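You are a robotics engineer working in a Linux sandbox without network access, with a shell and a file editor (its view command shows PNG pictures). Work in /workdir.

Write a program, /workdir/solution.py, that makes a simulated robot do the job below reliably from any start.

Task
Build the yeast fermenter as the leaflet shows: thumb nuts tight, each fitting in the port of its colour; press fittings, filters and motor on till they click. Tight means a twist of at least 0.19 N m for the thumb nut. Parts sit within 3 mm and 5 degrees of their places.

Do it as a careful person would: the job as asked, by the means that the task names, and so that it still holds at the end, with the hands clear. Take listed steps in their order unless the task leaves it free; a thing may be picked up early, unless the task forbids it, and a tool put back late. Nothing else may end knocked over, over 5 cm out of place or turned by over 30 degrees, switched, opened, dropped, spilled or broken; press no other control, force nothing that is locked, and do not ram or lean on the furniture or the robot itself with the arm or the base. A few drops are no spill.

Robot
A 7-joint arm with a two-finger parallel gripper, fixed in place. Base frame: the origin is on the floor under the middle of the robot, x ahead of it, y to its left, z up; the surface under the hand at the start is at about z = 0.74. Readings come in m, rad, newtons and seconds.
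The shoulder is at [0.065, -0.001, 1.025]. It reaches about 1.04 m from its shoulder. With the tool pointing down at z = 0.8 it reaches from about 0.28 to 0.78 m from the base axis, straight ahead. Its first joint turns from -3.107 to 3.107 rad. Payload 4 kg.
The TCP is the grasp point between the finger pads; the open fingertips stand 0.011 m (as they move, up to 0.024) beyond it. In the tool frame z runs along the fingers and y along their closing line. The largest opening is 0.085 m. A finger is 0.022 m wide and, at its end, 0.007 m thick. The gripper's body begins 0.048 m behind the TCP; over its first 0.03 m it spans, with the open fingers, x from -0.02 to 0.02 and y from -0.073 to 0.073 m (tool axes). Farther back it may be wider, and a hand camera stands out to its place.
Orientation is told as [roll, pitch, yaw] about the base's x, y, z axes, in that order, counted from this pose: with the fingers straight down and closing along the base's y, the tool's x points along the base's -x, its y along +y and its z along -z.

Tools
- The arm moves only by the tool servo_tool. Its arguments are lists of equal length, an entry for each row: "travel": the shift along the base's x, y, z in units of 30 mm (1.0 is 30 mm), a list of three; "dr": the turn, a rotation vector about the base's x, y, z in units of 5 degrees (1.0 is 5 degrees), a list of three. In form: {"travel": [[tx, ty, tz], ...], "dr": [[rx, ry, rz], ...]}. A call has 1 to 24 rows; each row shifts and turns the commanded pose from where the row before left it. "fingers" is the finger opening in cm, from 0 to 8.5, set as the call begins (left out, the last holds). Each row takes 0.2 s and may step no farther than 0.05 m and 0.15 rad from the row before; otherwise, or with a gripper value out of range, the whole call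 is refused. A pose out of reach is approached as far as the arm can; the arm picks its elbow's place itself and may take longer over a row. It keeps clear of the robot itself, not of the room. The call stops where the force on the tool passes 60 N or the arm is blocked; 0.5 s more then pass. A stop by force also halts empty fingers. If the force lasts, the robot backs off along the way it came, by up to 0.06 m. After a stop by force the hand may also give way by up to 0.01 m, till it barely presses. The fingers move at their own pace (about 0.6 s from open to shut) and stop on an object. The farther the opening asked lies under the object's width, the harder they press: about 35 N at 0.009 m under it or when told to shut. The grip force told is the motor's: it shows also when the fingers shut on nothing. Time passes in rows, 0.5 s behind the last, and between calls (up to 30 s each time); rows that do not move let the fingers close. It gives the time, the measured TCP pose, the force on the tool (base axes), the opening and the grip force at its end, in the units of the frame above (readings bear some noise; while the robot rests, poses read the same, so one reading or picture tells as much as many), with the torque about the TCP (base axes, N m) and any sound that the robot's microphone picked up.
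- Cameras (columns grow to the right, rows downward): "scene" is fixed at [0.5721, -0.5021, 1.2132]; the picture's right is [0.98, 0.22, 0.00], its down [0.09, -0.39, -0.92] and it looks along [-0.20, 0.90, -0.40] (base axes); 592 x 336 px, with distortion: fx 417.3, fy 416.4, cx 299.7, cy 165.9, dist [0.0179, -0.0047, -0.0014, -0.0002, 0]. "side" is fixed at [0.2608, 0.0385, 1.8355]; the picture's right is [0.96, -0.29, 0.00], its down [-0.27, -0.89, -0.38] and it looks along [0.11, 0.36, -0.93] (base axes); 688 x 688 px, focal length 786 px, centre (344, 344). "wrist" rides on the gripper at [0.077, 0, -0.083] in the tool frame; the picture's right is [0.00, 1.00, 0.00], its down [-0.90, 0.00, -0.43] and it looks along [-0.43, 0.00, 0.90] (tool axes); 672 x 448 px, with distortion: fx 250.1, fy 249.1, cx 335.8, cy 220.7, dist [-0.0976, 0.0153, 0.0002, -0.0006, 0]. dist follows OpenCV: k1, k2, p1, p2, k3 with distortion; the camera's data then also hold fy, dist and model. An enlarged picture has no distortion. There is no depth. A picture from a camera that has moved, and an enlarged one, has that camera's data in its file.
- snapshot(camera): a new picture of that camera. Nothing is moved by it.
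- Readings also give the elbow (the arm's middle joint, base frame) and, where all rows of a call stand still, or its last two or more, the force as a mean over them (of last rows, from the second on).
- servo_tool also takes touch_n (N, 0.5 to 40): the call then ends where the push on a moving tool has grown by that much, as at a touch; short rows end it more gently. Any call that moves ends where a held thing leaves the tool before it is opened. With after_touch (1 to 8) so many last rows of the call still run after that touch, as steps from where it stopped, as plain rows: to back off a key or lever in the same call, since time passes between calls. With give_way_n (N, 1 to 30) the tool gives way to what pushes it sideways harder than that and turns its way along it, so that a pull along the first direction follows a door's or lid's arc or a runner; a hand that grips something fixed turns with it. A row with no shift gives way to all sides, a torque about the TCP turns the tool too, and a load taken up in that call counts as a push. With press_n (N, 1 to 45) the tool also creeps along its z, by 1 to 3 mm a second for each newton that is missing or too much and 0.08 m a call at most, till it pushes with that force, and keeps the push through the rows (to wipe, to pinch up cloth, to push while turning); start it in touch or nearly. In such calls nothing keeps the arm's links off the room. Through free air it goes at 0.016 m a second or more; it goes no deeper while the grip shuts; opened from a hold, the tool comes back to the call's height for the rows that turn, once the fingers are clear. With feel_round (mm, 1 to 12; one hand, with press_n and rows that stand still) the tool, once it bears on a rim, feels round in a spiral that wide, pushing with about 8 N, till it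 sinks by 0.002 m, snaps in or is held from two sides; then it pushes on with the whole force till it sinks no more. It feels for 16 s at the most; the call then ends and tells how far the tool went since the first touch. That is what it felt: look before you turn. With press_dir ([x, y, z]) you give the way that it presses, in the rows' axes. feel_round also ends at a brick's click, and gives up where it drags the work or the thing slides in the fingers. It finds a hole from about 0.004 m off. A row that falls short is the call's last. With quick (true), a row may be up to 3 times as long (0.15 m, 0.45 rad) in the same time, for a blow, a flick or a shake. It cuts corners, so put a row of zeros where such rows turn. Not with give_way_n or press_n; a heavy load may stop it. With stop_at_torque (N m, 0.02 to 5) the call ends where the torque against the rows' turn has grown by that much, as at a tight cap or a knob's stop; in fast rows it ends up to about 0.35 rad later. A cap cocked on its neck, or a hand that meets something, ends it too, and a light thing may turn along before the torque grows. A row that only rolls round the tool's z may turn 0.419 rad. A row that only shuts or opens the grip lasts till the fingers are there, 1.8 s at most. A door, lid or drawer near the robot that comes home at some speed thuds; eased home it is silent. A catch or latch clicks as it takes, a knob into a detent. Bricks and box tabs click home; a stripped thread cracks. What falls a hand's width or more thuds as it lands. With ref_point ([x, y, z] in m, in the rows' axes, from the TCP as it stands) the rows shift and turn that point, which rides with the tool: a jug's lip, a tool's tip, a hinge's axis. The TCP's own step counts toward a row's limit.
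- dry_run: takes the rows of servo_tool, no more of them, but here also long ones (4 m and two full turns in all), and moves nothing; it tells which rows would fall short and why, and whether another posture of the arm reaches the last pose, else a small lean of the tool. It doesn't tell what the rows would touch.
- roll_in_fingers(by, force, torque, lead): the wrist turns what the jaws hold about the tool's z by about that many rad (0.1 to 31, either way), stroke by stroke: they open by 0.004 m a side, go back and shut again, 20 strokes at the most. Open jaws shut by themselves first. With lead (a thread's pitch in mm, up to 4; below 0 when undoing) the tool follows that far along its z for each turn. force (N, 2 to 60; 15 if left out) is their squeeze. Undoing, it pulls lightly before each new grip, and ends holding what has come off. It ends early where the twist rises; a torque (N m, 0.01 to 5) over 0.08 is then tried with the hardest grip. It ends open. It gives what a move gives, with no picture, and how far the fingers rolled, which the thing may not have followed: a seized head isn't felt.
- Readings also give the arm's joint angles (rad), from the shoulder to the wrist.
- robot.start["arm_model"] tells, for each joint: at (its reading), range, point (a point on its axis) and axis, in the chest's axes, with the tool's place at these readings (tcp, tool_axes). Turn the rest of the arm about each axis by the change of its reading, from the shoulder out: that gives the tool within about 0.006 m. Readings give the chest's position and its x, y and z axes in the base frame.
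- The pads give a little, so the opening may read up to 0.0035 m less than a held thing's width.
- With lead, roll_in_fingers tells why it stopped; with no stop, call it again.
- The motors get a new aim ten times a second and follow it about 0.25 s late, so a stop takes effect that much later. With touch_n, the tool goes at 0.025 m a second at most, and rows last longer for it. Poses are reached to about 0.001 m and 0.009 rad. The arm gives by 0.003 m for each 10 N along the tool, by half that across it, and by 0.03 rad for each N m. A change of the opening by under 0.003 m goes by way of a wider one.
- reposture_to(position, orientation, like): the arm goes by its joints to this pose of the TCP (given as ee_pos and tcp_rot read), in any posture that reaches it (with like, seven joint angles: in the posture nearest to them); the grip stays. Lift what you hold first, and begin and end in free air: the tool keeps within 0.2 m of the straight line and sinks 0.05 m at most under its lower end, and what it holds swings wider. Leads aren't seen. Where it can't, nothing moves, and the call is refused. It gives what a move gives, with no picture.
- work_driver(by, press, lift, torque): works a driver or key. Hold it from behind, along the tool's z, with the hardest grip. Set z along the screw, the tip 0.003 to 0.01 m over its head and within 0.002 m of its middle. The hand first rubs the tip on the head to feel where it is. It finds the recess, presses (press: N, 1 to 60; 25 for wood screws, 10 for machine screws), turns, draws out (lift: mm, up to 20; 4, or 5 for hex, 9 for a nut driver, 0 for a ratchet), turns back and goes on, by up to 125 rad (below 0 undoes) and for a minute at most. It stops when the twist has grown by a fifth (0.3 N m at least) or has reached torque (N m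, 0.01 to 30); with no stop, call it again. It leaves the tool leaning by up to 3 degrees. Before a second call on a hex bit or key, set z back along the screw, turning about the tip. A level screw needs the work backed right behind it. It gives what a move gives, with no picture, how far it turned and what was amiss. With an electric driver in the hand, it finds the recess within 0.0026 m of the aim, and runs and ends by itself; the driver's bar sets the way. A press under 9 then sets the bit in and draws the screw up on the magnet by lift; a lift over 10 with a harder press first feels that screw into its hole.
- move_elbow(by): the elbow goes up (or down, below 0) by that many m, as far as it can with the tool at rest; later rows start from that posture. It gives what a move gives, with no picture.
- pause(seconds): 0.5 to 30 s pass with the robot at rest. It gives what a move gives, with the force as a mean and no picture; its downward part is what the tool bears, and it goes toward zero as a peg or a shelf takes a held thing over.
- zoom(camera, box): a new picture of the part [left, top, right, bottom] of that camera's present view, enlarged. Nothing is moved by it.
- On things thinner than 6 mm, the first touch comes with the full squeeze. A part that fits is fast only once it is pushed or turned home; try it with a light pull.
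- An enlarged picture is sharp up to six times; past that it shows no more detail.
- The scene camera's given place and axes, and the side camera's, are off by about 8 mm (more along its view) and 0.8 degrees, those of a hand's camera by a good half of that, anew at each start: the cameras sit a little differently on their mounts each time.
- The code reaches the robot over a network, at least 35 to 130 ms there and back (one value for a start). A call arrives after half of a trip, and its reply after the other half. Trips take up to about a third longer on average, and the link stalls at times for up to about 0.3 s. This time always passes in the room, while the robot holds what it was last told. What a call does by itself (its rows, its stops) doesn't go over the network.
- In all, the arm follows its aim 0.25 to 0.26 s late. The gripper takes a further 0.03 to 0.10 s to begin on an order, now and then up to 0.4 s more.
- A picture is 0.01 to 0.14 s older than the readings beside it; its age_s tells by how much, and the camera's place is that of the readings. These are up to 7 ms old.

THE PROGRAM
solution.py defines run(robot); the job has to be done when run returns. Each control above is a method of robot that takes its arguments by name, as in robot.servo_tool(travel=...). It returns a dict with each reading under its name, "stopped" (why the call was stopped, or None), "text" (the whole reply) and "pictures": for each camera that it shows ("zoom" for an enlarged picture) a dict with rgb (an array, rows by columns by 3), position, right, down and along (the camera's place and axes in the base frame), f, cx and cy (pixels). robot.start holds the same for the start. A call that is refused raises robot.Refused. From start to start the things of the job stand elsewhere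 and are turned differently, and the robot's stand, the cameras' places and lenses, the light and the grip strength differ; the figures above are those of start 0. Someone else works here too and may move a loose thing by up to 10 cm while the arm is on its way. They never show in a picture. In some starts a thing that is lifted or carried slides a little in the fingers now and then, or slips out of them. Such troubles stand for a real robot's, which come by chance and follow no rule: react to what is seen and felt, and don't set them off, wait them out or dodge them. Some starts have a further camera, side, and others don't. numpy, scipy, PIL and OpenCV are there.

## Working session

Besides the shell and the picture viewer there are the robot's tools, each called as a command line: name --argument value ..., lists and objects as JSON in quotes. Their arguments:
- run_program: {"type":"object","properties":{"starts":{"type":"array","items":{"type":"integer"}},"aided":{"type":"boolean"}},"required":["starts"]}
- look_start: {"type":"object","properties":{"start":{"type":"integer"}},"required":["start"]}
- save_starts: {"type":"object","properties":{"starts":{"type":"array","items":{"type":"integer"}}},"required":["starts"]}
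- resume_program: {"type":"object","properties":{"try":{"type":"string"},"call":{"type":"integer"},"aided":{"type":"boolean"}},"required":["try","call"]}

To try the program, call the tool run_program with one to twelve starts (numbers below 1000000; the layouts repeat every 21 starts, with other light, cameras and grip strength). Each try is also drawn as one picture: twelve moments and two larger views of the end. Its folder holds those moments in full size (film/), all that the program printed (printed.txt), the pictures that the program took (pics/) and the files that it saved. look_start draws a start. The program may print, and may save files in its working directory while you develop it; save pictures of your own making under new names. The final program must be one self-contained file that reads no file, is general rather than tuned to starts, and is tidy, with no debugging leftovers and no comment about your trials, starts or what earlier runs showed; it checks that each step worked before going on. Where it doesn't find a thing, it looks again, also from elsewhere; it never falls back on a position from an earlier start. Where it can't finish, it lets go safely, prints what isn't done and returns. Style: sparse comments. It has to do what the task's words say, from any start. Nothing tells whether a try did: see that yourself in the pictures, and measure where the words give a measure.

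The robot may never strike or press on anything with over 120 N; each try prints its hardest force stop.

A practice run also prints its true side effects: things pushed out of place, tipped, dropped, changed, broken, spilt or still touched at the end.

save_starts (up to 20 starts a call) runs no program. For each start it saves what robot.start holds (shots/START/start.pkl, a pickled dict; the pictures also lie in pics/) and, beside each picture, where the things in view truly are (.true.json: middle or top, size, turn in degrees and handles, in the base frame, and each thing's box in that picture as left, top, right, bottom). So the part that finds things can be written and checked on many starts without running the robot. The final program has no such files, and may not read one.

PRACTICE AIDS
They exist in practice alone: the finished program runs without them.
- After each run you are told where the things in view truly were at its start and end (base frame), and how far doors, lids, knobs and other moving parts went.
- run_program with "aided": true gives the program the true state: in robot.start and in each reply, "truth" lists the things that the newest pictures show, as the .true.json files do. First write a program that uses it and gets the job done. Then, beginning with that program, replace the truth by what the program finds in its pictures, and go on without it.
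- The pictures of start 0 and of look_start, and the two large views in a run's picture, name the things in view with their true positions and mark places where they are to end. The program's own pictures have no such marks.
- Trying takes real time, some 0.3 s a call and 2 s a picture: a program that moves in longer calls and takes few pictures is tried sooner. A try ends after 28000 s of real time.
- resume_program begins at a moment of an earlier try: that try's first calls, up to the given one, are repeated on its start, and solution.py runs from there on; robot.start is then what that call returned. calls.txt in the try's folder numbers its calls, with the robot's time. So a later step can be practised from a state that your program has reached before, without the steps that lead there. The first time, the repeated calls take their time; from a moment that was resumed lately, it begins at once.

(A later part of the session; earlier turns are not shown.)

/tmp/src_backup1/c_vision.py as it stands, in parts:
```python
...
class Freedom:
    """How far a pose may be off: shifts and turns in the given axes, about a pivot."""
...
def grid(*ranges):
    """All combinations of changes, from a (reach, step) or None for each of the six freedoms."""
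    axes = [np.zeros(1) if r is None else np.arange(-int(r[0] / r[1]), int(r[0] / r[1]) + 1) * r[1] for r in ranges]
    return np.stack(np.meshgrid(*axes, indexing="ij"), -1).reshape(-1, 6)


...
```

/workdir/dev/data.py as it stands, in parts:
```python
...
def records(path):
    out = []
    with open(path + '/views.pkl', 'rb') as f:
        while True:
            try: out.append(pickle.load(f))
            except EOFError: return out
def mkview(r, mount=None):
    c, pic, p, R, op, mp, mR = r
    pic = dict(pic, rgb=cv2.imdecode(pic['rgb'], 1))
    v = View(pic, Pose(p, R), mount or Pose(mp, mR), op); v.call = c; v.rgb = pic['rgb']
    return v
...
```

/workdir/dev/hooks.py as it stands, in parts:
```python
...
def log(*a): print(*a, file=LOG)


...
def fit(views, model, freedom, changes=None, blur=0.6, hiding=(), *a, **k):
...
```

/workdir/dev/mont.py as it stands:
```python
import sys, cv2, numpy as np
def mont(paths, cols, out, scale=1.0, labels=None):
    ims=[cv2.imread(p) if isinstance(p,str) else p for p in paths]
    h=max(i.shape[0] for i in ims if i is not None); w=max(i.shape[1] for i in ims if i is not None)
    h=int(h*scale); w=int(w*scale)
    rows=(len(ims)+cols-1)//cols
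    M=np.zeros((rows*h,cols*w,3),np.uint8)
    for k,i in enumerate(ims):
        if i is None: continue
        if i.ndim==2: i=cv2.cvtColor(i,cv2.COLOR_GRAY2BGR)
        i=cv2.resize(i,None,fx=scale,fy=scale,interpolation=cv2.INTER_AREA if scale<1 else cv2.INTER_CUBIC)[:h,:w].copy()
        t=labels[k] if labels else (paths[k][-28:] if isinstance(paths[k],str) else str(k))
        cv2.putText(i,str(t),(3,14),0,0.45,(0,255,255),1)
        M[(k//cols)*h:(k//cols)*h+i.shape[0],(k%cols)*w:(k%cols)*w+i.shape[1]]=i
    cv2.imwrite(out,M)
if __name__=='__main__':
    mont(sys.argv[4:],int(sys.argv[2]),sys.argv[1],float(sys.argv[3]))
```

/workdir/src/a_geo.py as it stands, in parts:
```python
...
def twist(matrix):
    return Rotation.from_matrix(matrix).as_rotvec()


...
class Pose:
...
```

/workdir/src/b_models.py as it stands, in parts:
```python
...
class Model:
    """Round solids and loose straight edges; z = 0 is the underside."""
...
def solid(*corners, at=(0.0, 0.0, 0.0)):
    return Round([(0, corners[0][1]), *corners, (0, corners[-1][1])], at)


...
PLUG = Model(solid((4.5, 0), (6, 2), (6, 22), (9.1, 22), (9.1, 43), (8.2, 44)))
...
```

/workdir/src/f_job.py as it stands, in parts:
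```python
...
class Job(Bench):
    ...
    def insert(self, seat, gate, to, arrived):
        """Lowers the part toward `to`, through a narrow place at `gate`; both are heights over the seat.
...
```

View /workdir/pics/m.png

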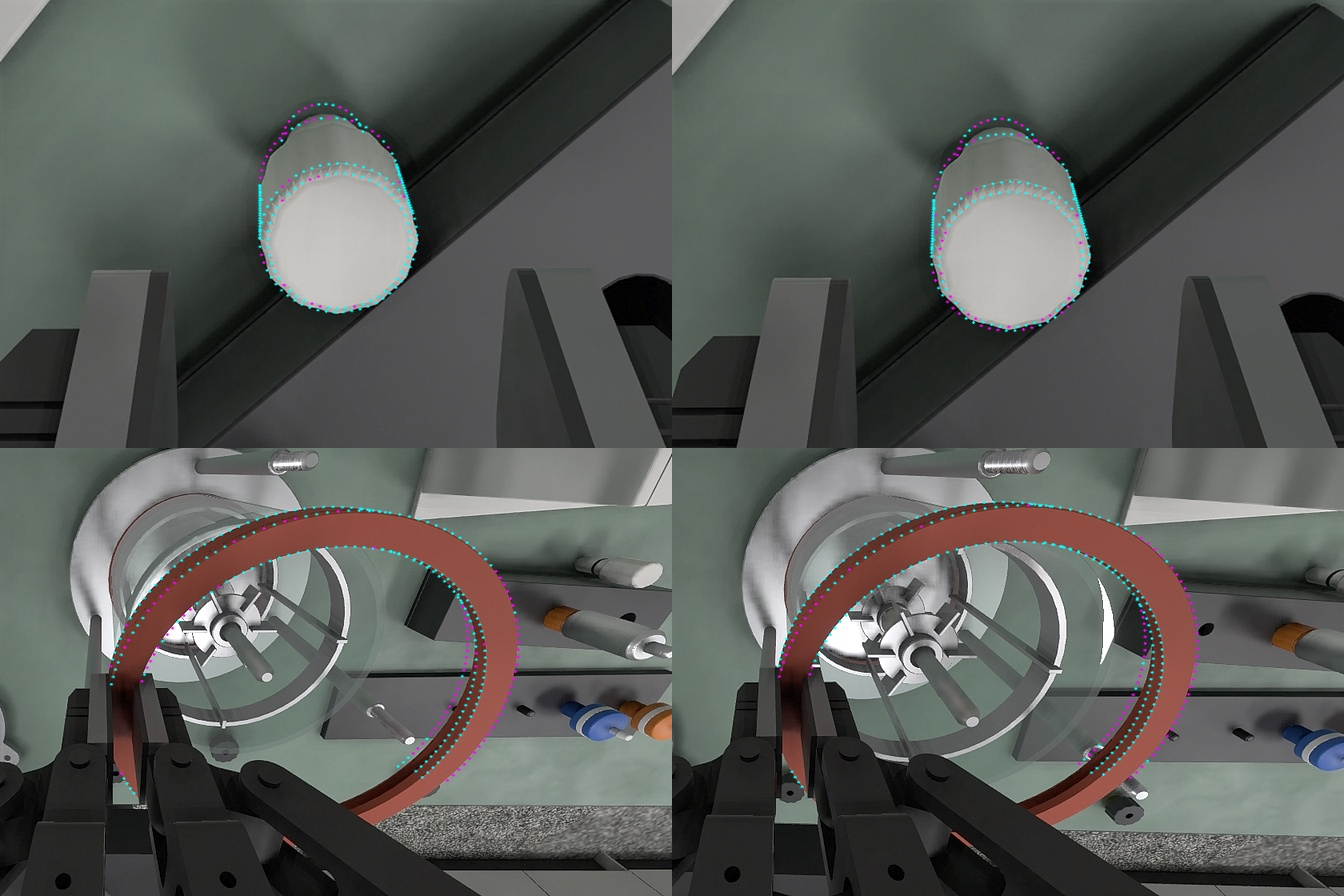

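```bash
cd /workdir; cat dev/ins.py; cat > dev/tries.py <<'E'
import sys,glob,re,collections
T=collections.defaultdict(list)
for d in sorted(glob.glob(f'/workdir/runs/{sys.argv[1]}*')):
    step=None
    for l in open(d+'/log.txt'):
        if l.startswith('=='): step=l.split(None,2)[2].strip(); T[step].append(0)
        if ' measure_held ' in l and 'fit@' in l: T[step][-1]+=1
for k,v in T.items(): print(f'{k:16s}',v)
E
python3 dev/tries.py 018; for s in 1 7 9 11 13; do echo $s; python3 dev/ins.py 018_start$s gasket 12; done 2>&1 | cut -c1-200 | head -60; grep -h -e "find shaft" -e "find condenser" -e "find plug" runs/018_start*/log.txt | head -30
```

```text
# ins.py RUN STEP : one line per insertion attempt, true offset of held part from true seat unknown -> shows hand xy, stop z
import sys,re,pickle,numpy as np
d=f'/workdir/runs/{sys.argv[1]}'; step=None; n=0
for l in open(d+'/log.txt'):
    if l.startswith('=='): step=' '.join(l.split()[2:])
    if step!=sys.argv[2]: continue
    if 'touch_n' in l or 'fit@' in l and 'examine' not in l or l.startswith((' insert',' choose','TROU')):
        l=re.sub(r' t=\S+| j3,7=\S+|stopped in row (\d+): the force.*|[{}\']|measure_| ttilt','',l.rstrip()).replace(', ',',')
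        n+=1
        if n<=int(sys.argv[3]): print(re.sub(' +',' ',l)[:150])
finding the parts [0, 0, 0, 0, 0, 0, 0, 0]
shaft            [1, 1, 1, 1, 1, 1, 1, 1]
lower impeller   [1, 1, 1, 1, 1, 1, 1, 1]
spacer           [1, 1, 1, 0, 1, 1, 1, 1]
upper impeller   [1, 1, 1, 1, 1, 1, 1]
glass            [1, 1, 1, 1, 1, 1, 1]
cage             [1, 2, 1, 0, 1, 1, 2]
gasket           [1, 1, 1, 23, 1, 7]
head plate       [1, 19, 1, 28, 31, 36]
nut 1            [1, 1, 8, 1, 1]
nut 2            [1, 1, 1, 1, 2]
nut 3            [1, 3, 1, 1, 1]
measuring the head plate [0, 0, 0, 0, 0]
yellow probe     [1, 1, 1, 1, 1]
green probe      [1, 1, 1, 1, 1]
red probe        [1, 1, 1, 1, 1]
plug             [2, 1, 1, 0, 1]
condenser        [1, 1, 1, 1]
sparger          [1, 3, 1, 1]
orange filter    [1, 1, 1, 1]
blue filter      [1, 1, 1, 0]
motor            [1, 1, 1]
1
 choose gasket roll=-0.1 tilt=0 room=30.0 reach=181
 fit@147 measure GASKET 0.76 at=[353.52 456.79 740. ] d=[ 0.28 -0.79 0. ] r=[0. 0. 0.] err=[ 0.52 -0.21 0. ]=0
 choose gasket roll=-0.1 tilt=0 room=30.0 reach=181
 #149 servo12 touch_n: 8 p=[301.3,486.3,766.5] F=[0.2,0.3,0.6] T=[0.02,0.03,-0.02] w=28.1/0
 choose roll=-0.5 tilt=0 room=19.3 reach=206
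TROUBLE the arm stopped on its way: stopped in row 10: the held thing left the tool; the commanded pose is now the measured one
 choose gasket roll=-0.1 tilt=0 room=30.0 reach=181
 fit@155 measure GASKET 0.05 at=[344.19 465.14 740. ] d=[-9.33 8.35 0. ] r=[0. 0. 0.] err=[ 39.19 -27.86 0. ]=0
 choose gasket roll=0.0 tilt=0 room=30.0 reach=174
 fit@163 measure GASKET 0.75 at=[304.24 493.03 740. ] d=[-0.28 -0.62 0. ] r=[0. 0. 0.] err=[-0.76 0.03 0. ]=0
 choose gasket roll=0.0 tilt=0 room=30.0 reach=175
 #165 servo12 touch_n: 8 p=[354.9,464.1,765.1] F=[-0.3,-0.1,-0.1] T=[0.0,-0.03,-0.03] w=28.1/0
7
 choose gasket roll=0.1 tilt=0 room=30.0 reach=208
 fit@137 measure GASKET 0.59 at=[518.01 21.07 740. ] d=[-0.13 -0.49 0. ] r=[0. 0. 0.] err=[0.01 0.07 0. ]=0
 choose gasket roll=0.1 tilt=0 room=30.0 reach=208
 #139 servo12 touch_n: 8 p=[517.6,-38.8,766.1] F=[0.5,0.4,0.0] T=[0.01,0.01,0.01] w=27.9/0
 choose roll=0.3 tilt=0 room=17.8 reach=206
 fit@144 held GASKET 0.73 at=[ 324.66 -381.62 917.56] d=[-0.09 0.04 -0.32] r=[-0.76 -0.34 -0.14] err=[ 0.63 0.31 -1.44]=0
 #145 servo12 touch_n: 8 p=[282.1,-422.9,926.1] F=[-0.2,-0.2,0.1] T=[0.03,-0.01,0.01] w=8.4/29
 #148 servo12 touch_n: 5 p=[283.3,-424.1,904.2] F=[-0.1,-0.4,-0.4] T=[-0.05,-0.02,0.02] w=8.4/28 
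 insert 3.6 miss=[ 0.34 -0.09] lean=0.2
 fit@151 measure GASKET 0.77 at=[ 324.78 -381.25 872.4 ] d=[-0.58 0.89 -0.9 ] r=[0. 0. 0.] err=[-0.22 -0.25 -0.6 ]=0
9
 choose gasket roll=-0.1 tilt=0 room=30.0 reach=202
 fit@153 measure GASKET 0.73 at=[345.24 438.03 740. ] d=[ 0.49 -0.43 0. ] r=[0. 0. 0.] err=[0.24 0.03 0. ]=0
 choose gasket roll=-0.1 tilt=0 room=30.0 reach=202
 #155 servo12 touch_n: 8 p=[293.5,468.5,766.5] F=[-0.1,0.0,-0.4] T=[-0.02,-0.02,-0.01] w=27.9/0
 choose roll=-0.3 tilt=0 room=17.9 reach=211
TROUBLE the arm stopped on its way: stopped in row 9: the held thing left the tool; the commanded pose is now the measured one
 choose gasket roll=-0.1 tilt=0 room=30.0 reach=202
 fit@161 measure GASKET 0.03 at=[350.4 429.56 740. ] d=[ 5.16 -8.48 0. ] r=[0. 0. 0.] err=[ 69.4 -42.44 0. ]=0
 choose gasket roll=0.0 tilt=0 room=30.0 reach=205
 fit@169 measure GASKET 0.75 at=[280.52 472.18 740. ] d=[ 0.2 -0.4 0. ] r=[0. 0. 0.] err=[-0.48 0.18 0. ]=0
 choose gasket roll=0.0 tilt=0 room=30.0 reach=205
 #171 servo12 touch_n: 8 p=[332.7,442.7,765.1] F=[0.1,0.4,0.7] T=[0.04,-0.02,-0.01] w=28.3/0
11
 choose gasket roll=-0.1 tilt=0 room=30.0 reach=161
 fit@160 measure GASKET 0.68 at=[ 61.43 560.77 740. ] d=[ 0.24 -0.05 0. ] r=[0. 0. 0.] err=[ 0.43 -0.23 0. ]=0
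 choose gasket roll=-0.1 tilt=0 room=30.0 reach=161
 #162 servo12 touch_n: 8 p=[1.7,560.2,766.9] F=[0.0,0.1,1.2] T=[0.01,0.02,-0.02] w=28.0/0
 choose roll=-0.1 tilt=0 room=18.0 reach=135
 fit@166 held GASKET 0.68 at=[452.82 394.53 918.41] d=[ 1.69 0.21 -0.38] r=[ 0.52 -0.14 -1.55] err=[-0.23 -0.4 -0.59]=1
 #167 servo12 touch_n: 8 p=[411.0,438.2,927.5] F=[-0.7,0.0,0.3] T=[0.01,-0.01,0.0] w=10.2/22
 #169 servo12 touch_n: 5 p=[412.0,439.1,900.2] F=[-0.7,0.2,0.9] T=[0.01,0.01,0.01] w=10.2/22 
 insert -0.9 miss=[ 0.39 -0.15] lean=0.1
 fit@172 measure GASKET 0.71 at=[453.53 395.93 872.47] d=[ 0.23 -0.02 -0.83] r=[0. 0. 0.] err=[-0.47 -1.07 -0.53]=0
13
 choose gasket roll=0.0 tilt=0 room=30.0 reach=42
 fit@133 measure GASKET 0.65 at=[ 25.66 682.65 740. ] d=[ 0.29 -0.25 0. ] r=[0. 0. 0.] err=[-0.34 -0.35 0. ]=0
 choose gasket roll=0.0 tilt=0 room=30.0 reach=42
 #135 servo12 touch_n: 8 p=[85.1,683.0,766.4] F=[-0.6,0.1,-0.8] T=[0.02,0.0,0.02] w=28.0/0
 choose roll=0.0 tilt=0 room=17.9 reach=139
 fit@140 held GASKET 0.68 at=[415.4 431.03 918.48] d=[ 0.49 -0.08 0.17] r=[-0.57 -0.71 0.48] err=[-0.5 0.03 -0.52]=1
 #141 servo12 touch_n: 8 p=[459.2,389.0,926.1] F=[0.5,-0.1,0.1] T=[0.03,0.0,0.03] w=9.3/37
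 #144 servo12 touch_n: 5 p=[460.1,389.5,899.2] F=[0.3,0.8,0.5] T=[-0.04,0.01,-0.02] w=9.3/37 
 insert -0.9 miss=[0.34 0.03] lean=0.2
 fit@147 measure GASKET 0.72 at=[417.79 431.52 872.82] d=[ 0.48 0.15 -0.48] r=[0. 0. 0.] err=[-0.21 0.52 -0.18]=0
 find plug (True, (array([ 500.6 , -215.98,  750.  ]), 0))
 find condenser (True, (array([ 481.39, -164.56,  750.  ]), 0))
 find shaft (True, (array([ 462.1 , -112.95,  744.  ]), 0))
 find plug (True, (array([686.32, 174.99, 750.  ]), 0))
 find condenser (True, (array([644.47, 210.31, 750.  ]), 0))
 find shaft (True, (array([602.15, 245.34, 744.  ]), 0))
 find plug (True, (array([576.37, 222.82, 750.  ]), 0))
 find condenser (True, (array([535.49, 259.29, 750.  ]), 0))
 find shaft (True, (array([494.26, 295.58, 744.  ]), 0))
 find plug (True, (array([ 536.21, -288.58,  750.  ]), 0))
 find condenser (True, (array([ 525.17, -235.18,  750.  ]), 0))
 find shaft (True, (array([ 514.07, -181.42,  744.  ]), 0))
 find plug (True, (array([514.86, 275.24, 740.  ]), 0))
 find condenser (True, (array([499.2 , 205.41, 750.  ]), 0))
 find shaft (True, (array([460.85, 244.67, 744.  ]), 0))
 find plug (True, (array([ 510.9 , -407.19,  740.  ]), 0))
 find condenser (True, (array([ 476.44, -369.46,  750.  ]), 0))
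 find shaft (True, (array([ 479.47, -314.68,  744.  ]), 0))
 find plug (True, (array([  87.38, -606.93,  750.  ]), 0))
 find condenser (True, (array([ 120.54, -563.13,  750.  ]), 0))
 find shaft (True, (array([ 153.78, -519.64,  744.  ]), 0))
 find plug (True, (array([ 443.69, -242.76,  750.  ]), 0))
 find condenser (True, (array([ 450.17, -188.31,  750.  ]), 0))
 find shaft (True, (array([ 456.45, -133.54,  744.  ]), 0))
```

```bash
cd /workdir; grep -n -B3 -A4 "feel_round" runs/015_start2/log.txt | grep -v fit@ | cut -c1-420 | head -60
```

```text
15-  #144 t=254/226 servo2  p=[470.5, 445.4, 995.4] F=[0.4, -0.3, -1.3] T=[0.05, -0.01, 0.02] w=3.7/29 j3,7=0.1,-1.1  
16-  #145 t=256/230 servo1 {'touch_n': 5} p=[469.9, 446.0, 986.5] F=[0.0, 0.8, -0.8] T=[0.05, 0.02, -0.05] w=3.7/28 j3,7=0.1,-1.1 stopped in row 1: the force on the tool changed by as much as was asked; the commanded pos 
17- lower 106.5 miss=[-0.22  0.85] lean=0.1
18:  #146 t=269/274 servo2 {'press_n': 6, 'press_dir': [0, 0, -1], 'feel_round': 3} p=[467.8, 443.3, 966.8] F=[-1.16, 1.44, 4.1] T=[0.03, 0.06, 0.02] w=3.7/28 j3,7=0.1,-1.2 stopped in row 2: it sank and bears again, or is held from two sides; the commanded pose i ['the tool went since the first touch: [-0.002, -0.0021, -0.0196]']
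19-FELT [ 2.58 -4.48 87.76]
21-  #148 t=270/280 servo2  p=[468.1, 443.4, 992.5] F=[0.5, 0.8, -1.9] T=[0.02, 0.01, -0.01] w=3.7/29 j3,7=0.1,-1.2  
22-TEST cage 2.3 2.1
--
27-  #152 t=276/294 servo2  p=[469.9, 445.2, 993.4] F=[0.9, -0.1, -1.6] T=[0.07, -0.01, 0.01] w=3.7/28 j3,7=0.0,-1.1  
28-  #153 t=277/298 servo1 {'touch_n': 5} p=[470.3, 446.0, 991.9] F=[0.6, 0.7, 0.1] T=[0.03, -0.04, 0.01] w=3.7/28 j3,7=0.0,-1.1 stopped in row 1: the force on the tool changed by as much as was asked; the commanded pos 
29- lower 114.5 miss=[1.08 0.15] lean=0.2
30:  #154 t=292/349 servo2 {'press_n': 6, 'press_dir': [0, 0, -1], 'feel_round': 3} p=[472.7, 445.1, 984.7] F=[0.28, 0.48, 4.56] T=[0.0, 0.07, 0.03] w=3.7/28 j3,7=0.0,-1.1 stopped in row 2: it sank and bears again, or is held from two sides; the commanded pose i ['the tool went since the first touch: [0.0029, -0.0003, -0.0074]']
31-FELT [ -2.74   3.9  107.05]
33-  #156 t=293/354 servo1  p=[472.4, 445.5, 994.5] F=[0.2, -0.4, -1.9] T=[0.03, 0.01, 0.0] w=3.7/28 j3,7=0.0,-1.1  
34-TEST cage 2.3 4.2
--
40-  #161 t=299/366 servo2  p=[467.8, 441.6, 992.9] F=[0.5, 0.2, -0.7] T=[0.07, -0.04, -0.01] w=3.7/28 j3,7=0.0,-1.1  
41-  #162 t=300/370 servo1 {'touch_n': 5} p=[467.2, 442.1, 985.2] F=[0.0, -0.3, -0.7] T=[0.01, -0.02, 0.01] w=3.7/28 j3,7=0.0,-1.1 stopped in row 1: the force on the tool changed by as much as was asked; the commanded pos 
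42- lower 107.4 miss=[-0.69  0.09] lean=0.4
43:  #163 t=309/393 servo2 {'press_n': 6, 'press_dir': [0, 0, -1], 'feel_round': 3} p=[470.6, 440.1, 977.7] F=[1.57, 2.3, 4.28] T=[-0.21, 0.03, -0.03] w=3.7/28 j3,7=0.0,-1.1 stopped in row 2: it sank and bears again, or is held from two sides; the commanded pose i ['the tool went since the first touch: [0.003, -0.003, -0.0059]']
44-FELT [  0.5   -6.82 101.46]
46-  #165 t=310/399 servo1  p=[470.6, 441.0, 984.8] F=[0.9, 2.7, 0.1] T=[0.09, -0.1, -0.03] w=3.3/28 j3,7=0.0,-1.1  
47-TEST cage 0 0
--
95-  #201 t=359/504 servo2  p=[409.8, 438.2, 913.0] F=[-0.8, 0.7, 0.1] T=[0.02, 0.05, 0.04] w=10.0/32 j3,7=-0.2,-0.2  
96-  #202 t=360/509 servo1 {'touch_n': 5} p=[410.3, 439.0, 906.5] F=[0.6, -0.9, 0.6] T=[0.0, 0.05, -0.01] w=10.0/32 j3,7=-0.2,-0.2 stopped in row 1: the force on the tool changed by as much as was asked; the commanded pos 
97- lower 6.1 miss=[0.07 1.12] lean=0.2
98:  #203 t=366/533 servo2 {'press_n': 6, 'press_dir': [0, 0, -1], 'feel_round': 3} p=[413.7, 435.4, 899.3] F=[-0.69, -0.38, 5.04] T=[0.04, 0.02, 0.0] w=10.0/32 j3,7=-0.2,-0.1 stopped in row 2: it sank and bears again, or is held from two sides; the commanded pose i ['the tool went since the first touch: [0.0034, -0.0035, -0.0072]']
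99-FELT [ 3.28 -0.15 -1.85]
101-  #205 t=368/539 servo2  p=[413.5, 436.4, 913.5] F=[-0.6, 0.0, -0.3] T=[0.02, -0.01, -0.04] w=10.0/32 j3,7=-0.2,-0.1  
102-TEST gasket 2 3.1
--
106-  #208 t=372/547 servo2  p=[407.7, 434.9, 913.2] F=[0.2, -0.7, 0.1] T=[0.01, -0.04, -0.01] w=10.0/32 j3,7=-0.2,-0.1  
107-  #209 t=373/551 servo1 {'touch_n': 5} p=[407.8, 435.4, 906.8] F=[-0.7, -0.4, 0.8] T=[0.03, 0.04, 0.0] w=10.0/32 j3,7=-0.2,-0.1 stopped in row 1: the force on the tool changed by as much as was asked; the commanded pos 
108- lower 6.7 miss=[-0.26  0.14] lean=0.1
109:  #210 t=379/575 servo2 {'press_n': 6, 'press_dir': [0, 0, -1], 'feel_round': 3} p=[410.2, 433.0, 899.3] F=[-0.49, 0.11, 4.73] T=[0.01, -0.02, 0.03] w=10.0/32 j3,7=-0.2,-0.1 stopped in row 2: it sank and bears again, or is held from two sides; the commanded pose i ['the tool went since the first touch: [0.0024, -0.0025, -0.0075]']
110-FELT [ 0.48 -1.62 -1.07]
112-  #212 t=380/580 servo1  p=[409.9, 432.7, 913.5] F=[-0.7, 0.2, -0.3] T=[-0.01, -0.01, 0.01] w=10.0/32 j3,7=-0.2,-0.1  
113-TEST gasket 2 4.7
--
158-  #245 t=423/679 servo2  p=[451.5, 398.5, 939.6] F=[-0.2, -0.9, -2.5] T=[0.0, -0.06, -0.04] w=27.7/32 j3,7=-0.3,0.4  
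159-  #246 t=424/682 servo1 {'touch_n': 5} p=[451.7, 398.3, 939.3] F=[0.7, 0.3, -4.0] T=[-0.02, 0.03, -0.02] w=27.7/32 j3,7=-0.3,0.4 stopped in row 1: the force on the tool changed by as much as was asked; the commanded pos 
160- lower 19.2 miss=[-0.41 -0.12] lean=0.4
161:  #247 t=434/712 servo2 {'press_n': 6, 'press_dir': [0, 0, -1], 'feel_round': 3} p=[453.4, 396.9, 921.5] F=[-0.58, 0.89, 1.46] T=[0.06, -0.07, 0.06] w=27.7/31 j3,7=-0.3,0.4 stopped in row 2: it sank and bears again, or is held from two sides; the commanded pose i ['the tool went since the first touch: [0.0016, -0.0015, -0.0175]']
162-FELT [-0.61 -1.2   1.53]
164-  #249 t=436/721 servo2  p=[453.2, 396.6, 942.2] F=[-0.2, 0.2, -3.7] T=[-0.02, 0.0, -0.03] w=27.7/32 j3,7=-0.3,0.4  
165-TEST head plate 2.3 4
--
169-  #252 t=440/731 servo2  p=[451.3, 394.2, 940.4] F=[-0.8, 0.1, -2.3] T=[-0.03, 0.01, 0.02] w=27.7/32 j3,7=-0.3,0.3  
170-  #253 t=441/734 servo1 {'touch_n': 5} p=[451.5, 394.6, 938.9] F=[-0.3, 0.4, -2.0] T=[0.11, -0.07, 0.02] w=27.7/31 j3,7=-0.3,0.3 stopped in row 1: the force on the tool changed by as much as was asked; the commanded pos 
171- lower 19.2 miss=[ 0.06 -0.06] lean=0.1
172:  #254 t=453/779 servo2 {'press_n': 6, 'press_dir': [0, 0, -1], 'feel_round': 3} p=[448.2, 393.1, 934.8] F=[1.04, -0.87, 2.26] T=[0.04, -0.03, -0.02] w=27.7/32 j3,7=-0.3,0.3 stopped in row 2: it sank and bears again, or is held from two sides; the commanded pose i ['the tool went since the first touch: [-0.0032, -0.0017, -0.0039]']
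173-FELT [-5.3  -3.07 15.06]
175-  #256 t=455/788 servo1  p=[447.8, 392.5, 940.8] F=[1.4, 0.1, -3.4] T=[0.01, -0.04, 0.05] w=27.7/31 j3,7=-0.3,0.3  
176-TEST head plate 0 0
--
180-  #259 t=459/799 servo2  p=[453.1, 398.4, 939.3] F=[-0.4, -0.4, -3.7] T=[-0.01, 0.02, 0.03] w=27.7/32 j3,7=-0.3,0.3  
181-  #260 t=460/803 servo1 {'touch_n': 5} p=[453.0, 398.4, 938.2] F=[-0.8, 0.5, -2.6] T=[0.07, -0.06, 0.01] w=27.7/32 j3,7=-0.3,0.3 stopped in row 1: the force on the tool changed by as much as was asked; the commanded pos 
182- lower 18.8 miss=[-0.22 -0.09] lean=0.2
183:  #261 t=477/877 servo2 {'press_n': 6, 'press_dir': [0, 0, -1], 'feel_round': 3} p=[453.4, 398.3, 918.9] F=[0.47, 0.41, 1.85] T=[0.0, -0.2, -0.03] w=27.7/32 j3,7=-0.3,0.3  ['the tool went since the first touch: [0.0003, -0.0002, -0.0192]']
```

```bash
cd /workdir; grep -l "left the tool" runs/*/log.txt runs/*/printed.txt 2>/dev/null | tr '\n' ' '; grep -h "PLUG" runs/018_start{1,7,11,13}/log.txt | grep -v examine | cut -c1-170; ls runs/018_start{1,7,11,13}/*PLUG*; python3 - <<'E'
import cv2,numpy as np,glob,sys
sys.path.insert(0,'dev')
from mont import mont
f=sorted(glob.glob('runs/018_start1/*PLUG*'))[:3]+sorted(glob.glob('runs/018_start13/*PLUG*'))[:3]
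mont(f,3,'pics/m.png',0.8)
E
```

```text
runs/018_start1/log.txt runs/018_start11/log.txt runs/018_start14/log.txt runs/018_start3/log.txt runs/018_start7/log.txt runs/018_start9/log.txt   fit@287 measure PLUG 0.82 at=[ 501.56 -216.78  750.  ] d=[ 0.95 -0.8   0.  ] r=[0. 0. 0.] 
  fit@293 measure_held PLUG 0.94 at=[460.87  37.49 916.44] d=[ 3.02 -0.09 -1.96] r=[ 0.05 -2.57 -0.  ] 
  fit@299 measure_held PLUG 0.93 at=[467.07  42.07 912.56] d=[ 0.25 -0.   -0.45] r=[0.04 0.1  0.  ] 
  fit@304 measure PLUG 0.82 at=[466.2   41.33 882.68] d=[0.69 1.61 1.57] r=[0. 0. 0.] 
  fit@405 measure PLUG 0.81 at=[  87.44 -608.35  750.  ] d=[ 0.06 -1.41  0.  ] r=[0. 0. 0.] 
  fit@411 measure_held PLUG 0.85 at=[ 284.61 -369.76  914.49] d=[ 3.26  0.14 -2.52] r=[ 0.03 -2.67  0.01] 
  fit@416 measure PLUG 0.84 at=[ 289.11 -370.67  881.67] d=[2.09 0.1  0.9 ] r=[0. 0. 0.] 
  fit@382 measure PLUG 0.77 at=[688.2  175.26 750.  ] d=[1.88 0.27 0.  ] r=[0. 0. 0.] 
  fit@388 measure_held PLUG 0.88 at=[443.69 352.94 915.26] d=[ 2.7   0.19 -1.74] r=[ 0.05 -1.91 -0.  ] 
  fit@393 measure PLUG 0.88 at=[441.54 358.15 882.67] d=[-0.78  2.01  1.37] r=[0. 0. 0.] 
  fit@286 measure PLUG 0.85 at=[578.07 223.08 750.  ] d=[1.7  0.25 0.  ] r=[0. 0. 0.] 
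  fit@293 measure_held PLUG 0.90 at=[408.43 389.22 914.72] d=[ 2.54  0.04 -2.09] r=[-0.02 -2.13  0.02] 
  fit@298 measure PLUG 0.82 at=[406.28 394.46 882.38] d=[-0.64  1.73  1.31] r=[0. 0. 0.] 
runs/018_start1/fit_287_PLUG.jpg
runs/018_start1/fit_293_PLUG.jpg
runs/018_start1/fit_299_PLUG.jpg
runs/018_start1/fit_304_PLUG.jpg
runs/018_start11/fit_382_PLUG.jpg
runs/018_start11/fit_388_PLUG.jpg
runs/018_start11/fit_393_PLUG.jpg
runs/018_start13/fit_286_PLUG.jpg
runs/018_start13/fit_293_PLUG.jpg
runs/018_start13/fit_298_PLUG.jpg
runs/018_start7/fit_405_PLUG.jpg
runs/018_start7/fit_411_PLUG.jpg
runs/018_start7/fit_416_PLUG.jpg
```

View /workdir/pics/m.png

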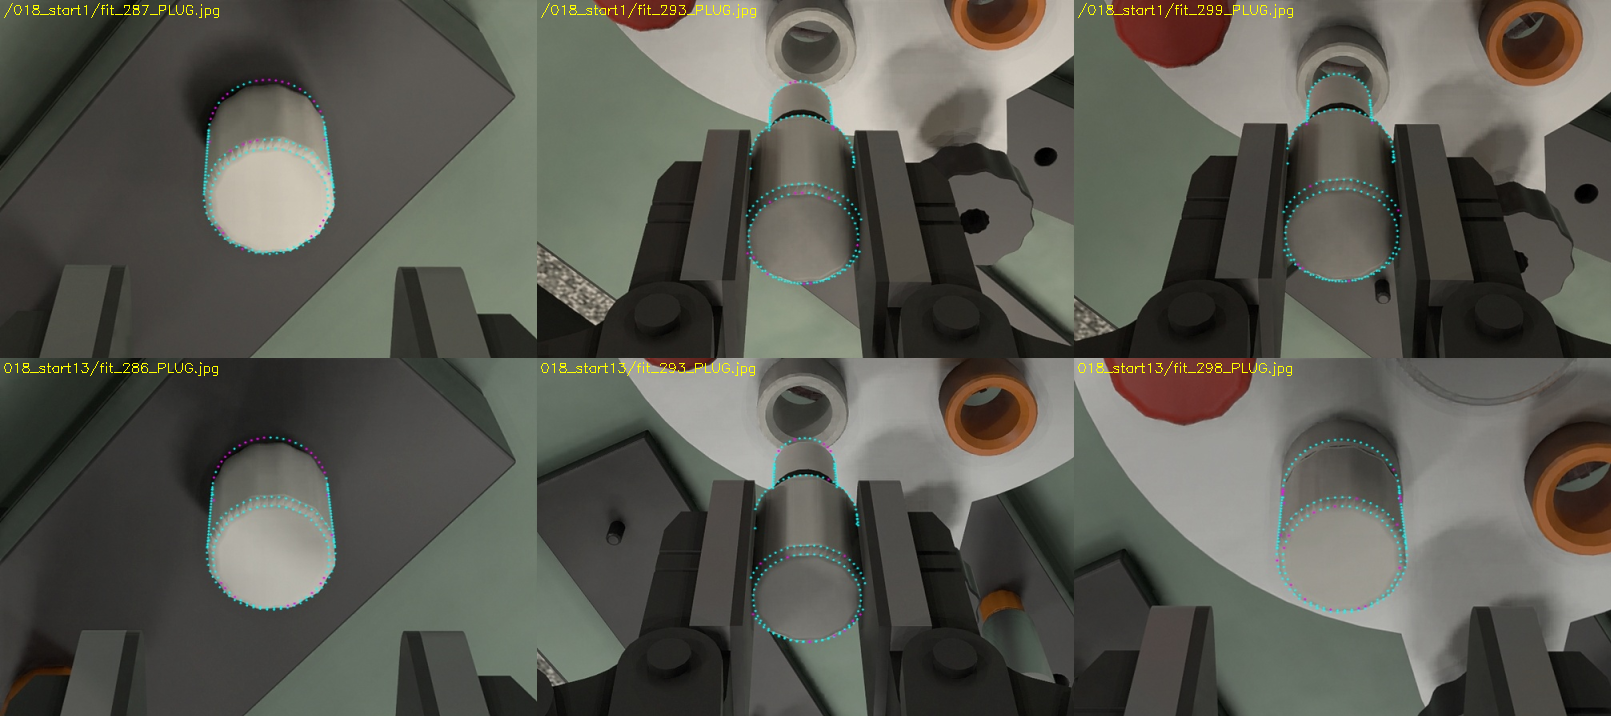

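```bash
cd /workdir; cat > dev/refit.py <<'E'
exec(open('/workdir/dev/data.py').read())
def load_fits(runs, model, who=None):
    out=[]
    for d in runs:
        F=[f for f in pickle.load(open(d+'/fits.pkl','rb')) if f['model']==model and (who is None or f['who'] in who)]
        if not F: continue
        need={c for f in F for c,*_ in f['views']}
        R={r[0]:r for r in records(d) if r[0] in need}
        for f in F:
            f['V']=[mkview(R[c]) for c,*_ in f['views']]; f['run']=d.split('/')[-1]; out.append(f)
    return out
def hid(f): return [(globals()[m],Pose(*p)) for m,p in f['hiding']]
E
cat > /tmp/t.py <<'E'
exec(open('/workdir/dev/refit.py').read())
F=load_fits([f'runs/018_start{s}' for s in (1,7,11,13)],'PLUG',('measure','measure_held'))
for H,r,ch in ((44,9.1,.9),(43,9.1,.9),(42,9.1,.9),(42,9,1),(41,9,1),(40,9,1)):
    M=Model(solid((4.5,0),(6,2),(6,22),(r,22),(r,H-1),(r-ch,H)))
    print(H,r)
    o=[]
    for f in F:
        st=Pose(*f['start']); fr=Freedom(st,f['spread'],f['axes'],f['pivot'])
        p,s=fit(f['V'],M,fr,grid((3,1),(3,1),(4,1) if f['spread'][2] else None,None,None,None),hiding=hid(f))
        o.append(f"{f['who'][-4:]} {s:.2f} {np.round(f['axes'].T@(p.p-st.p),1)} {np.degrees(twist(p.R@st.R.T))@f['axes'][:,1]:.1f}")
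    print('\n'.join(' | '.join(o[i:i+4]) for i in range(0,len(o),4)))
E
python3 /tmp/t.py
```

```text
44 9.1
sure 0.82 [ 1.  -0.8  0. ] 0.0 | held 0.91 [ 2.7 -0.1 -1.9] -2.2 | held 0.94 [ 0.2 -0.  -0.4] 0.1 | sure 0.82 [0.7 1.6 1.6] 0.0
sure 0.81 [ 0.1 -1.4  0. ] 0.0 | held 0.83 [ 3.2  0.1 -2.5] -2.6 | sure 0.83 [2.2 0.2 1.1] 0.0 | sure 0.73 [1.2 0.  0. ] 0.0
held 0.88 [ 2.2  0.1 -1.7] -1.4 | sure 0.88 [-0.8  2.   1.4] 0.0 | sure 0.85 [1.7 0.3 0. ] 0.0 | held 0.90 [ 2.7  0.1 -2.1] -2.3
sure 0.82 [-0.6  1.7  1.3] 0.0
43 9.1
sure 0.88 [ 0.4 -0.6  0. ] 0.0 | held 0.91 [ 1.8 -0.1 -0.6] -1.5 | held 0.89 [-0.7 -0.1  1. ] 0.9 | sure 0.80 [0.7 1.6 2.6] 0.0
sure 0.85 [ 0.  -0.7  0. ] 0.0 | held 0.90 [ 2.2  0.1 -1.2] -1.6 | sure 0.82 [1.3 0.1 1.1] 0.0 | sure 0.83 [ 0.9 -0.   0. ] 0.0
held 0.90 [ 1.5  0.1 -0.4] -0.8 | sure 0.89 [-0.8  2.   2.4] 0.0 | sure 0.86 [1.1 0.2 0. ] 0.0 | held 0.90 [ 1.4  0.  -0.7] -1.2
sure 0.86 [-0.6  1.7  2.3] 0.0
42 9.1
sure 0.82 [ 0.1 -0.4  0. ] 0.0 | held 0.87 [ 1.  -0.2  0.8] -0.8 | held 0.87 [-1.4 -0.1  2.5] 1.5 | sure 0.83 [0.7 1.6 3.8] 0.0
sure 0.89 [-0.  -0.3  0. ] 0.0 | held 0.86 [1.6 0.1 0. ] -1.2 | sure 0.82 [2.2 0.1 3. ] 0.0 | sure 0.84 [ 0.6 -0.1  0. ] 0.0
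held 0.89 [0.6 0.  1.1] -0.1 | sure 0.89 [-0.7  1.9  3.2] 0.0 | sure 0.88 [0.7 0.2 0. ] 0.0 | held 0.90 [ 0.9 -0.   0.3] -0.7
sure 0.88 [-0.6  1.7  3.2] 0.0
42 9
sure 0.79 [-0.1 -0.5  0. ] 0.0 | held 0.87 [ 0.8 -0.2  1.4] -1.3 | held 0.84 [-1.6 -0.1  3.2] 1.0 | sure 0.81 [1.2 2.2 5.2] 0.0
sure 0.75 [-0.2 -0.2  0. ] 0.0 | held 0.85 [1.4 0.1 0.7] -1.7 | sure 0.81 [2.8 0.2 4.6] 0.0 | sure 0.68 [ 0.2 -0.4  0. ] 0.0
held 0.90 [ 0.2 -0.   1.9] -0.5 | sure 0.82 [-0.9  2.4  4.3] 0.0 | sure 0.79 [ 0.3 -0.   0. ] 0.0 | held 0.88 [ 0.9 -0.   0.9] -1.4
sure 0.81 [-0.8  2.4  5. ] 0.0
41 9
sure 0.80 [-0.7 -0.3  0. ] 0.0 | held 0.87 [ 0.6 -0.2  2.5] -1.1 | held 0.82 [-1.8 -0.1  4.2] 1.3 | sure 0.83 [1.5 2.5 6.8] 0.0
sure 0.82 [-0.2  0.6  0. ] 0.0 | held 0.86 [0.9 0.1 1.9] -1.4 | sure 0.82 [2.9 0.1 5.7] 0.0 | sure 0.79 [-0.4 -0.4  0. ] 0.0
held 0.89 [-0.7 -0.   3.3] 0.2 | sure 0.86 [-1.1  2.8  6. ] 0.0 | sure 0.77 [ 0.4 -0.1  0. ] 0.0 | held 0.82 [ 0.1 -0.   2.1] -0.6
sure 0.82 [-0.9  2.6  5.9] 0.0
40 9
sure 0.78 [-1.2 -0.1  0. ] 0.0 | held 0.86 [ 0.2 -0.2  3.6] -0.7 | held 0.84 [-2.3 -0.1  5.4] 1.8 | sure 0.80 [1.7 2.7 8.3] 0.0
sure 0.81 [-0.4  1.   0. ] 0.0 | held 0.84 [0.5 0.1 3. ] -1.0 | sure 0.81 [3.7 0.1 7.6] 0.0 | sure 0.80 [-0.3 -1.   0. ] 0.0
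held 0.85 [0.6 0.  3.7] -0.8 | sure 0.88 [-1.2  3.1  7.4] 0.0 | sure 0.73 [-0.8 -0.1  0. ] 0.0 | held 0.83 [ 0.2 -0.   3.2] -0.7
sure 0.86 [-1.   3.2  7.9] 0.0
```

```bash
cd /workdir; sed -i 's/for H,r,ch in .*/for H,r,ch in ((42,9.2,1),(42,9.3,1),(42.5,9.25,1)):/' /tmp/t.py; python3 /tmp/t.py; for m in SHAFT IMPELLER SPACER GLASS CAGE GASKET NUT THIN_PROBE PROBE SPARGER CONDENSER FILTER MOTOR; do echo "$m: $(grep -h "measure_held $m " runs/018_start{1,7,11,13}/log.txt | head -5 | sed -e 's/.*measure_held [A-Z_]* //' -e 's/at=[^]]*] //' -e 's/ttilt.*//' -e 's/  */ /g' | tr '\n' '|')"; done | cut -c1-420
```

```text
42 9.2
sure 0.92 [ 0.1 -0.4  0. ] 0.0 | held 0.88 [ 1.2 -0.2  0.5] -0.7 | held 0.87 [-1.2 -0.1  2. ] 1.7 | sure 0.82 [0.3 1.2 2.6] 0.0
sure 0.90 [-0.  -0.3  0. ] 0.0 | held 0.88 [ 1.7  0.1 -0.2] -1.1 | sure 0.83 [1.4 0.1 1.6] 0.0 | sure 0.88 [ 0.6 -0.2  0. ] 0.0
held 0.88 [0.7 0.  0.8] 0.0 | sure 0.87 [-0.4  1.1  1.6] 0.0 | sure 0.90 [0.7 0.2 0. ] 0.0 | held 0.90 [0.8 0.  0.4] -0.5
sure 0.87 [-0.4  1.   1.8] 0.0
42 9.3
sure 0.93 [ 0.1 -0.3  0. ] 0.0 | held 0.88 [ 1.4 -0.1  0.1] -0.5 | held 0.87 [-1.2 -0.   1.7] 2.1 | sure 0.82 [-0.1  0.7  1.2] 0.0
sure 0.85 [ 0.  -0.4  0. ] 0.0 | held 0.88 [ 2.1  0.1 -0.9] -0.8 | sure 0.84 [ 0.5  0.  -0.1] 0.0 | sure 0.88 [ 0.6 -0.2  0. ] 0.0
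held 0.87 [0.8 0.  0.4] 0.4 | sure 0.84 [-0.2  0.4  0.2] 0.0 | sure 0.92 [0.6 0.2 0. ] 0.0 | held 0.87 [ 1.1  0.  -0.2] -0.2
sure 0.81 [-0.2  0.2  0.4] 0.0
42.5 9.25
sure 0.90 [ 0.2 -0.4  0. ] 0.0 | held 0.89 [ 1.7 -0.1 -0.5] -0.9 | held 0.87 [-0.9 -0.   1.2] 1.5 | sure 0.81 [0.  0.9 1. ] 0.0
sure 0.81 [ 0.  -0.4  0. ] 0.0 | held 0.87 [ 2.3  0.1 -1.2] -1.3 | sure 0.81 [1.  0.1 0.4] 0.0 | sure 0.83 [ 0.8 -0.1  0. ] 0.0
held 0.88 [ 1.1  0.1 -0.1] -0.1 | sure 0.88 [-0.3  0.7  0.4] 0.0 | sure 0.88 [0.9 0.2 0. ] 0.0 | held 0.89 [ 1.2  0.  -0.6] -0.5
sure 0.81 [-0.3  0.7  0.6] 0.0
SHAFT: 0.79 d=[ 2.81 0.29 -6.46] r=[-0.1 -1.33 0.02] err=[-0.9 -0.18 -7.06] |0.83 d=[ 0.14 0.07 -0.53] r=[ 0.06 0.11 -0. ] err=[ 0.21 0.06 -1.23] |0.81 d=[-0.05 -0.13 -1.09] r=[-0.04 0.2 0. ] err=[-0.57 -0.77 -0.89] |0.87 d=[-0.65 -0.18 -0.5 ] r=[-0.18 0.4 0. ] err=[-0.68 -0.24 -0.4 ] |
IMPELLER: 0.80 d=[ 0.57 0.08 -0.42] r=[-0.37 0.04 0.33] err=[-0.22 -0.39 -0.31] |0.80 d=[ 0.25 -0.03 -0.46] r=[-0.23 0.04 0.56] err=[-0.17 0.26 -0.86] |0.84 d=[ 0.85 0.12 -0.81] r=[-0.06 0.29 0.21] err=[-0.37 -0.4 -0.51] |0.84 d=[ 0.34 0.09 -0.54] r=[-0.26 0.66 0.4 ] err=[ 0.25 -0.58 -0.94] |0.82 d=[ 1.12 0.18 -0.4 ] r=[ 0.2 0.33 -0.22] err=[-0.53 -0.37 -0.49] |
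SPACER: 0.74 d=[ 0.53 -0.18 0.04] r=[0.08 0.63 0. ] err=[-0.18 -0.22 -0.38] |0.72 d=[-0.31 0.1 -0.61] r=[-0.01 2.52 -0.02] err=[ 0.42 0.16 -1.02] |0.72 d=[ 0.6 0.23 -0.78] r=[ 0.01 0.29 -0. ] err=[-0.05 -0.3 -0.98] |0.82 d=[ 0.26 0.08 -1.4 ] r=[ 0.06 1.73 -0.01] err=[-0.66 -0.99 -1.6 ] |
GLASS: 0.71 d=[ 0.55 -1.16 -0.75] r=[-0.4 0. -0.52] err=[ 0.39 -0.23 -0.68] |0.80 d=[-0.67 -1.58 -1.38] r=[-0.43 0.06 0.48] err=[ 0.04 0.15 -1.13] |0.70 d=[-0.95 1.91 -3.11] r=[ 0.8 0.22 -0.5 ] err=[ 0.15 -0.12 -0.64] |0.71 d=[ 0.93 1.24 -0.97] r=[ 0.58 -0.05 0.69] err=[-0.52 0.45 -0.37] |
CAGE: 0.62 d=[-0.81 1.23 -0.02] r=[ 0.68 -0.01 -0.02] err=[-0.51 0.77 0.67] |0.69 d=[-0.39 1.32 -0.98] r=[ 0.72 0.02 -0.28] err=[-0.55 0.89 -1.12] |0.54 d=[ 0.75 -1.63 -4.98] r=[-1.2 -0.18 -0.14] err=[-0.75 -1.56 -4.16] |0.59 d=[-0.84 -1.62 3.13] r=[-0.64 0.27 0.09] err=[-0.15 -0.72 -0.52] |0.60 d=[ 1.34 -0.94 -0.67] r=[-0.51 -0.09 -0.2 ] err=[-0.08 -0.42 -0.26] |
GASKET: 0.72 d=[ 0.26 -0.16 0.41] r=[-1. -0.39 0.31] err=[ 0.02 -0.01 -0.59] |0.73 d=[-0.09 0.04 -0.32] r=[-0.76 -0.34 -0.14] err=[ 0.63 0.31 -1.44] |0.68 d=[ 1.69 0.21 -0.38] r=[ 0.52 -0.14 -1.55] err=[-0.23 -0.4 -0.59] |0.68 d=[ 0.49 -0.08 0.17] r=[-0.57 -0.71 0.48] err=[-0.5 0.03 -0.52] |
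NUT: 0.70 d=[-0.08 -0.01 0.84] r=[-0.02 0.19 0. ] err=[ 0.06 -0.25 0.59] |0.73 d=[-0.16 0.02 0.6 ] r=[-0. -0.66 0.01] err=[-0.35 0.25 0.45] |0.72 d=[-0.14 -0.03 0.79] r=[ 0.01 -0.06 0. ] err=[-0.08 -0.3 1.03] |0.70 d=[-0.3 0.2 1.72] r=[ 0.01 0.39 -0. ] err=[-0.43 0.53 -1.03] |0.67 d=[-0.12 0.14 0.17] r=[ 0.01 0.33 -0. ] err=[ 0.07 -0.16 0.02] |
THIN_PROBE: 0.61 d=[-0.55 -0.39 0.75] r=[-0.01 -0.01 0. ] err=[0.09 0.37 0.65] |0.67 d=[ 3.84 -0.72 0.4 ] r=[-0.4 -2.01 -0.01] err=[-0.72 0.87 0.06] |0.64 d=[-0.5 -0.5 0.9] r=[-0.21 0.07 0. ] err=[0.03 0.7 0.51] |0.67 d=[ 0.54 -0.55 -0.61] r=[-0.06 -0.51 -0. ] err=[-0.13 0.74 0.87] |
PROBE: 0.88 d=[-0.4 -0.2 -0.41] r=[-0.03 0.29 0. ] err=[-0.36 0.54 -0.81] |0.89 d=[ 1.09 -0.61 0.5 ] r=[-0.3 -0.68 0. ] err=[-0.24 0.42 0.3 ] |0.90 d=[ 0.28 -0.2 -0.69] r=[-0.04 0.22 0. ] err=[-0.2 -0.03 -0.38] |0.86 d=[ 1.36 -0.14 -0.04] r=[-0.02 -0.62 -0. ] err=[-0.03 0.44 0.15] |0.86 d=[ 0.03 -0.19 0.32] r=[-0.02 -0. -0. ] err=[-0.17 -0.02 0.64] |
SPARGER: 0.62 d=[-0.64 0.2 -0.3 ] r=[ 0.02 0.04 -0. ] err=[-0.12 0.65 0.1 ] |0.56 d=[ 1.64 0.29 -0.37] r=[ 0.13 -0.47 0. ] err=[ 0.23 1.1 -1.18] |0.68 d=[-4.09 -0.78 -2.24] r=[-0.22 2.02 0.02] err=[-0.22 1.32 -2.79] |0.64 d=[-5.43 -0.56 0.56] r=[-0.16 2.05 0.03] err=[-1.39 4.56 -2.04] |0.77 d=[12. 0.09 3.38] r=[ 0.08 -5.4 -0.1 ] err=[-0.34 0.62 1.05] |
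CONDENSER: 0.64 d=[0.41 0.09 0.08] r=[-0.01 -0.55 0. ] err=[-0.17 -0.18 0.13] |0.72 d=[-2.18 0.08 3.59] r=[-0.08 2.24 -0.01] err=[ 0.54 -0.67 3.7 ] |0.69 d=[-2.42 -0.42 3.37] r=[-0.48 2.33 0.01] err=[0.52 0.76 3.18] |0.73 d=[0.93 0.12 0.73] r=[ 0.15 -0.8 0.01] err=[0.37 0.23 0.48] |
FILTER: 0.87 d=[ 0.21 -0.08 0.54] r=[-0.17 -0.45 -0. ] |0.77 d=[0.54 0.07 0.28] r=[ 0.52 -1.06 0. ] |0.89 d=[ 0.23 0.16 -0.26] r=[ 0.48 -0.47 0. ] |0.85 d=[0.32 0.16 0.09] r=[-0. -0.44 -0. ] |0.85 d=[ 0.4 0.17 -0.13] r=[-0.16 -0.42 -0. ] |
MOTOR: 0.62 d=[ 0.17 -0.18 0.19] r=[-0.11 0.62 0. ] |0.63 d=[-0.52 0.4 -0.18] r=[ 0.01 0.92 -0. ] |0.86 d=[-0.46 -0.25 0.43] r=[ 0.11 -0.14 -0. ] |
```

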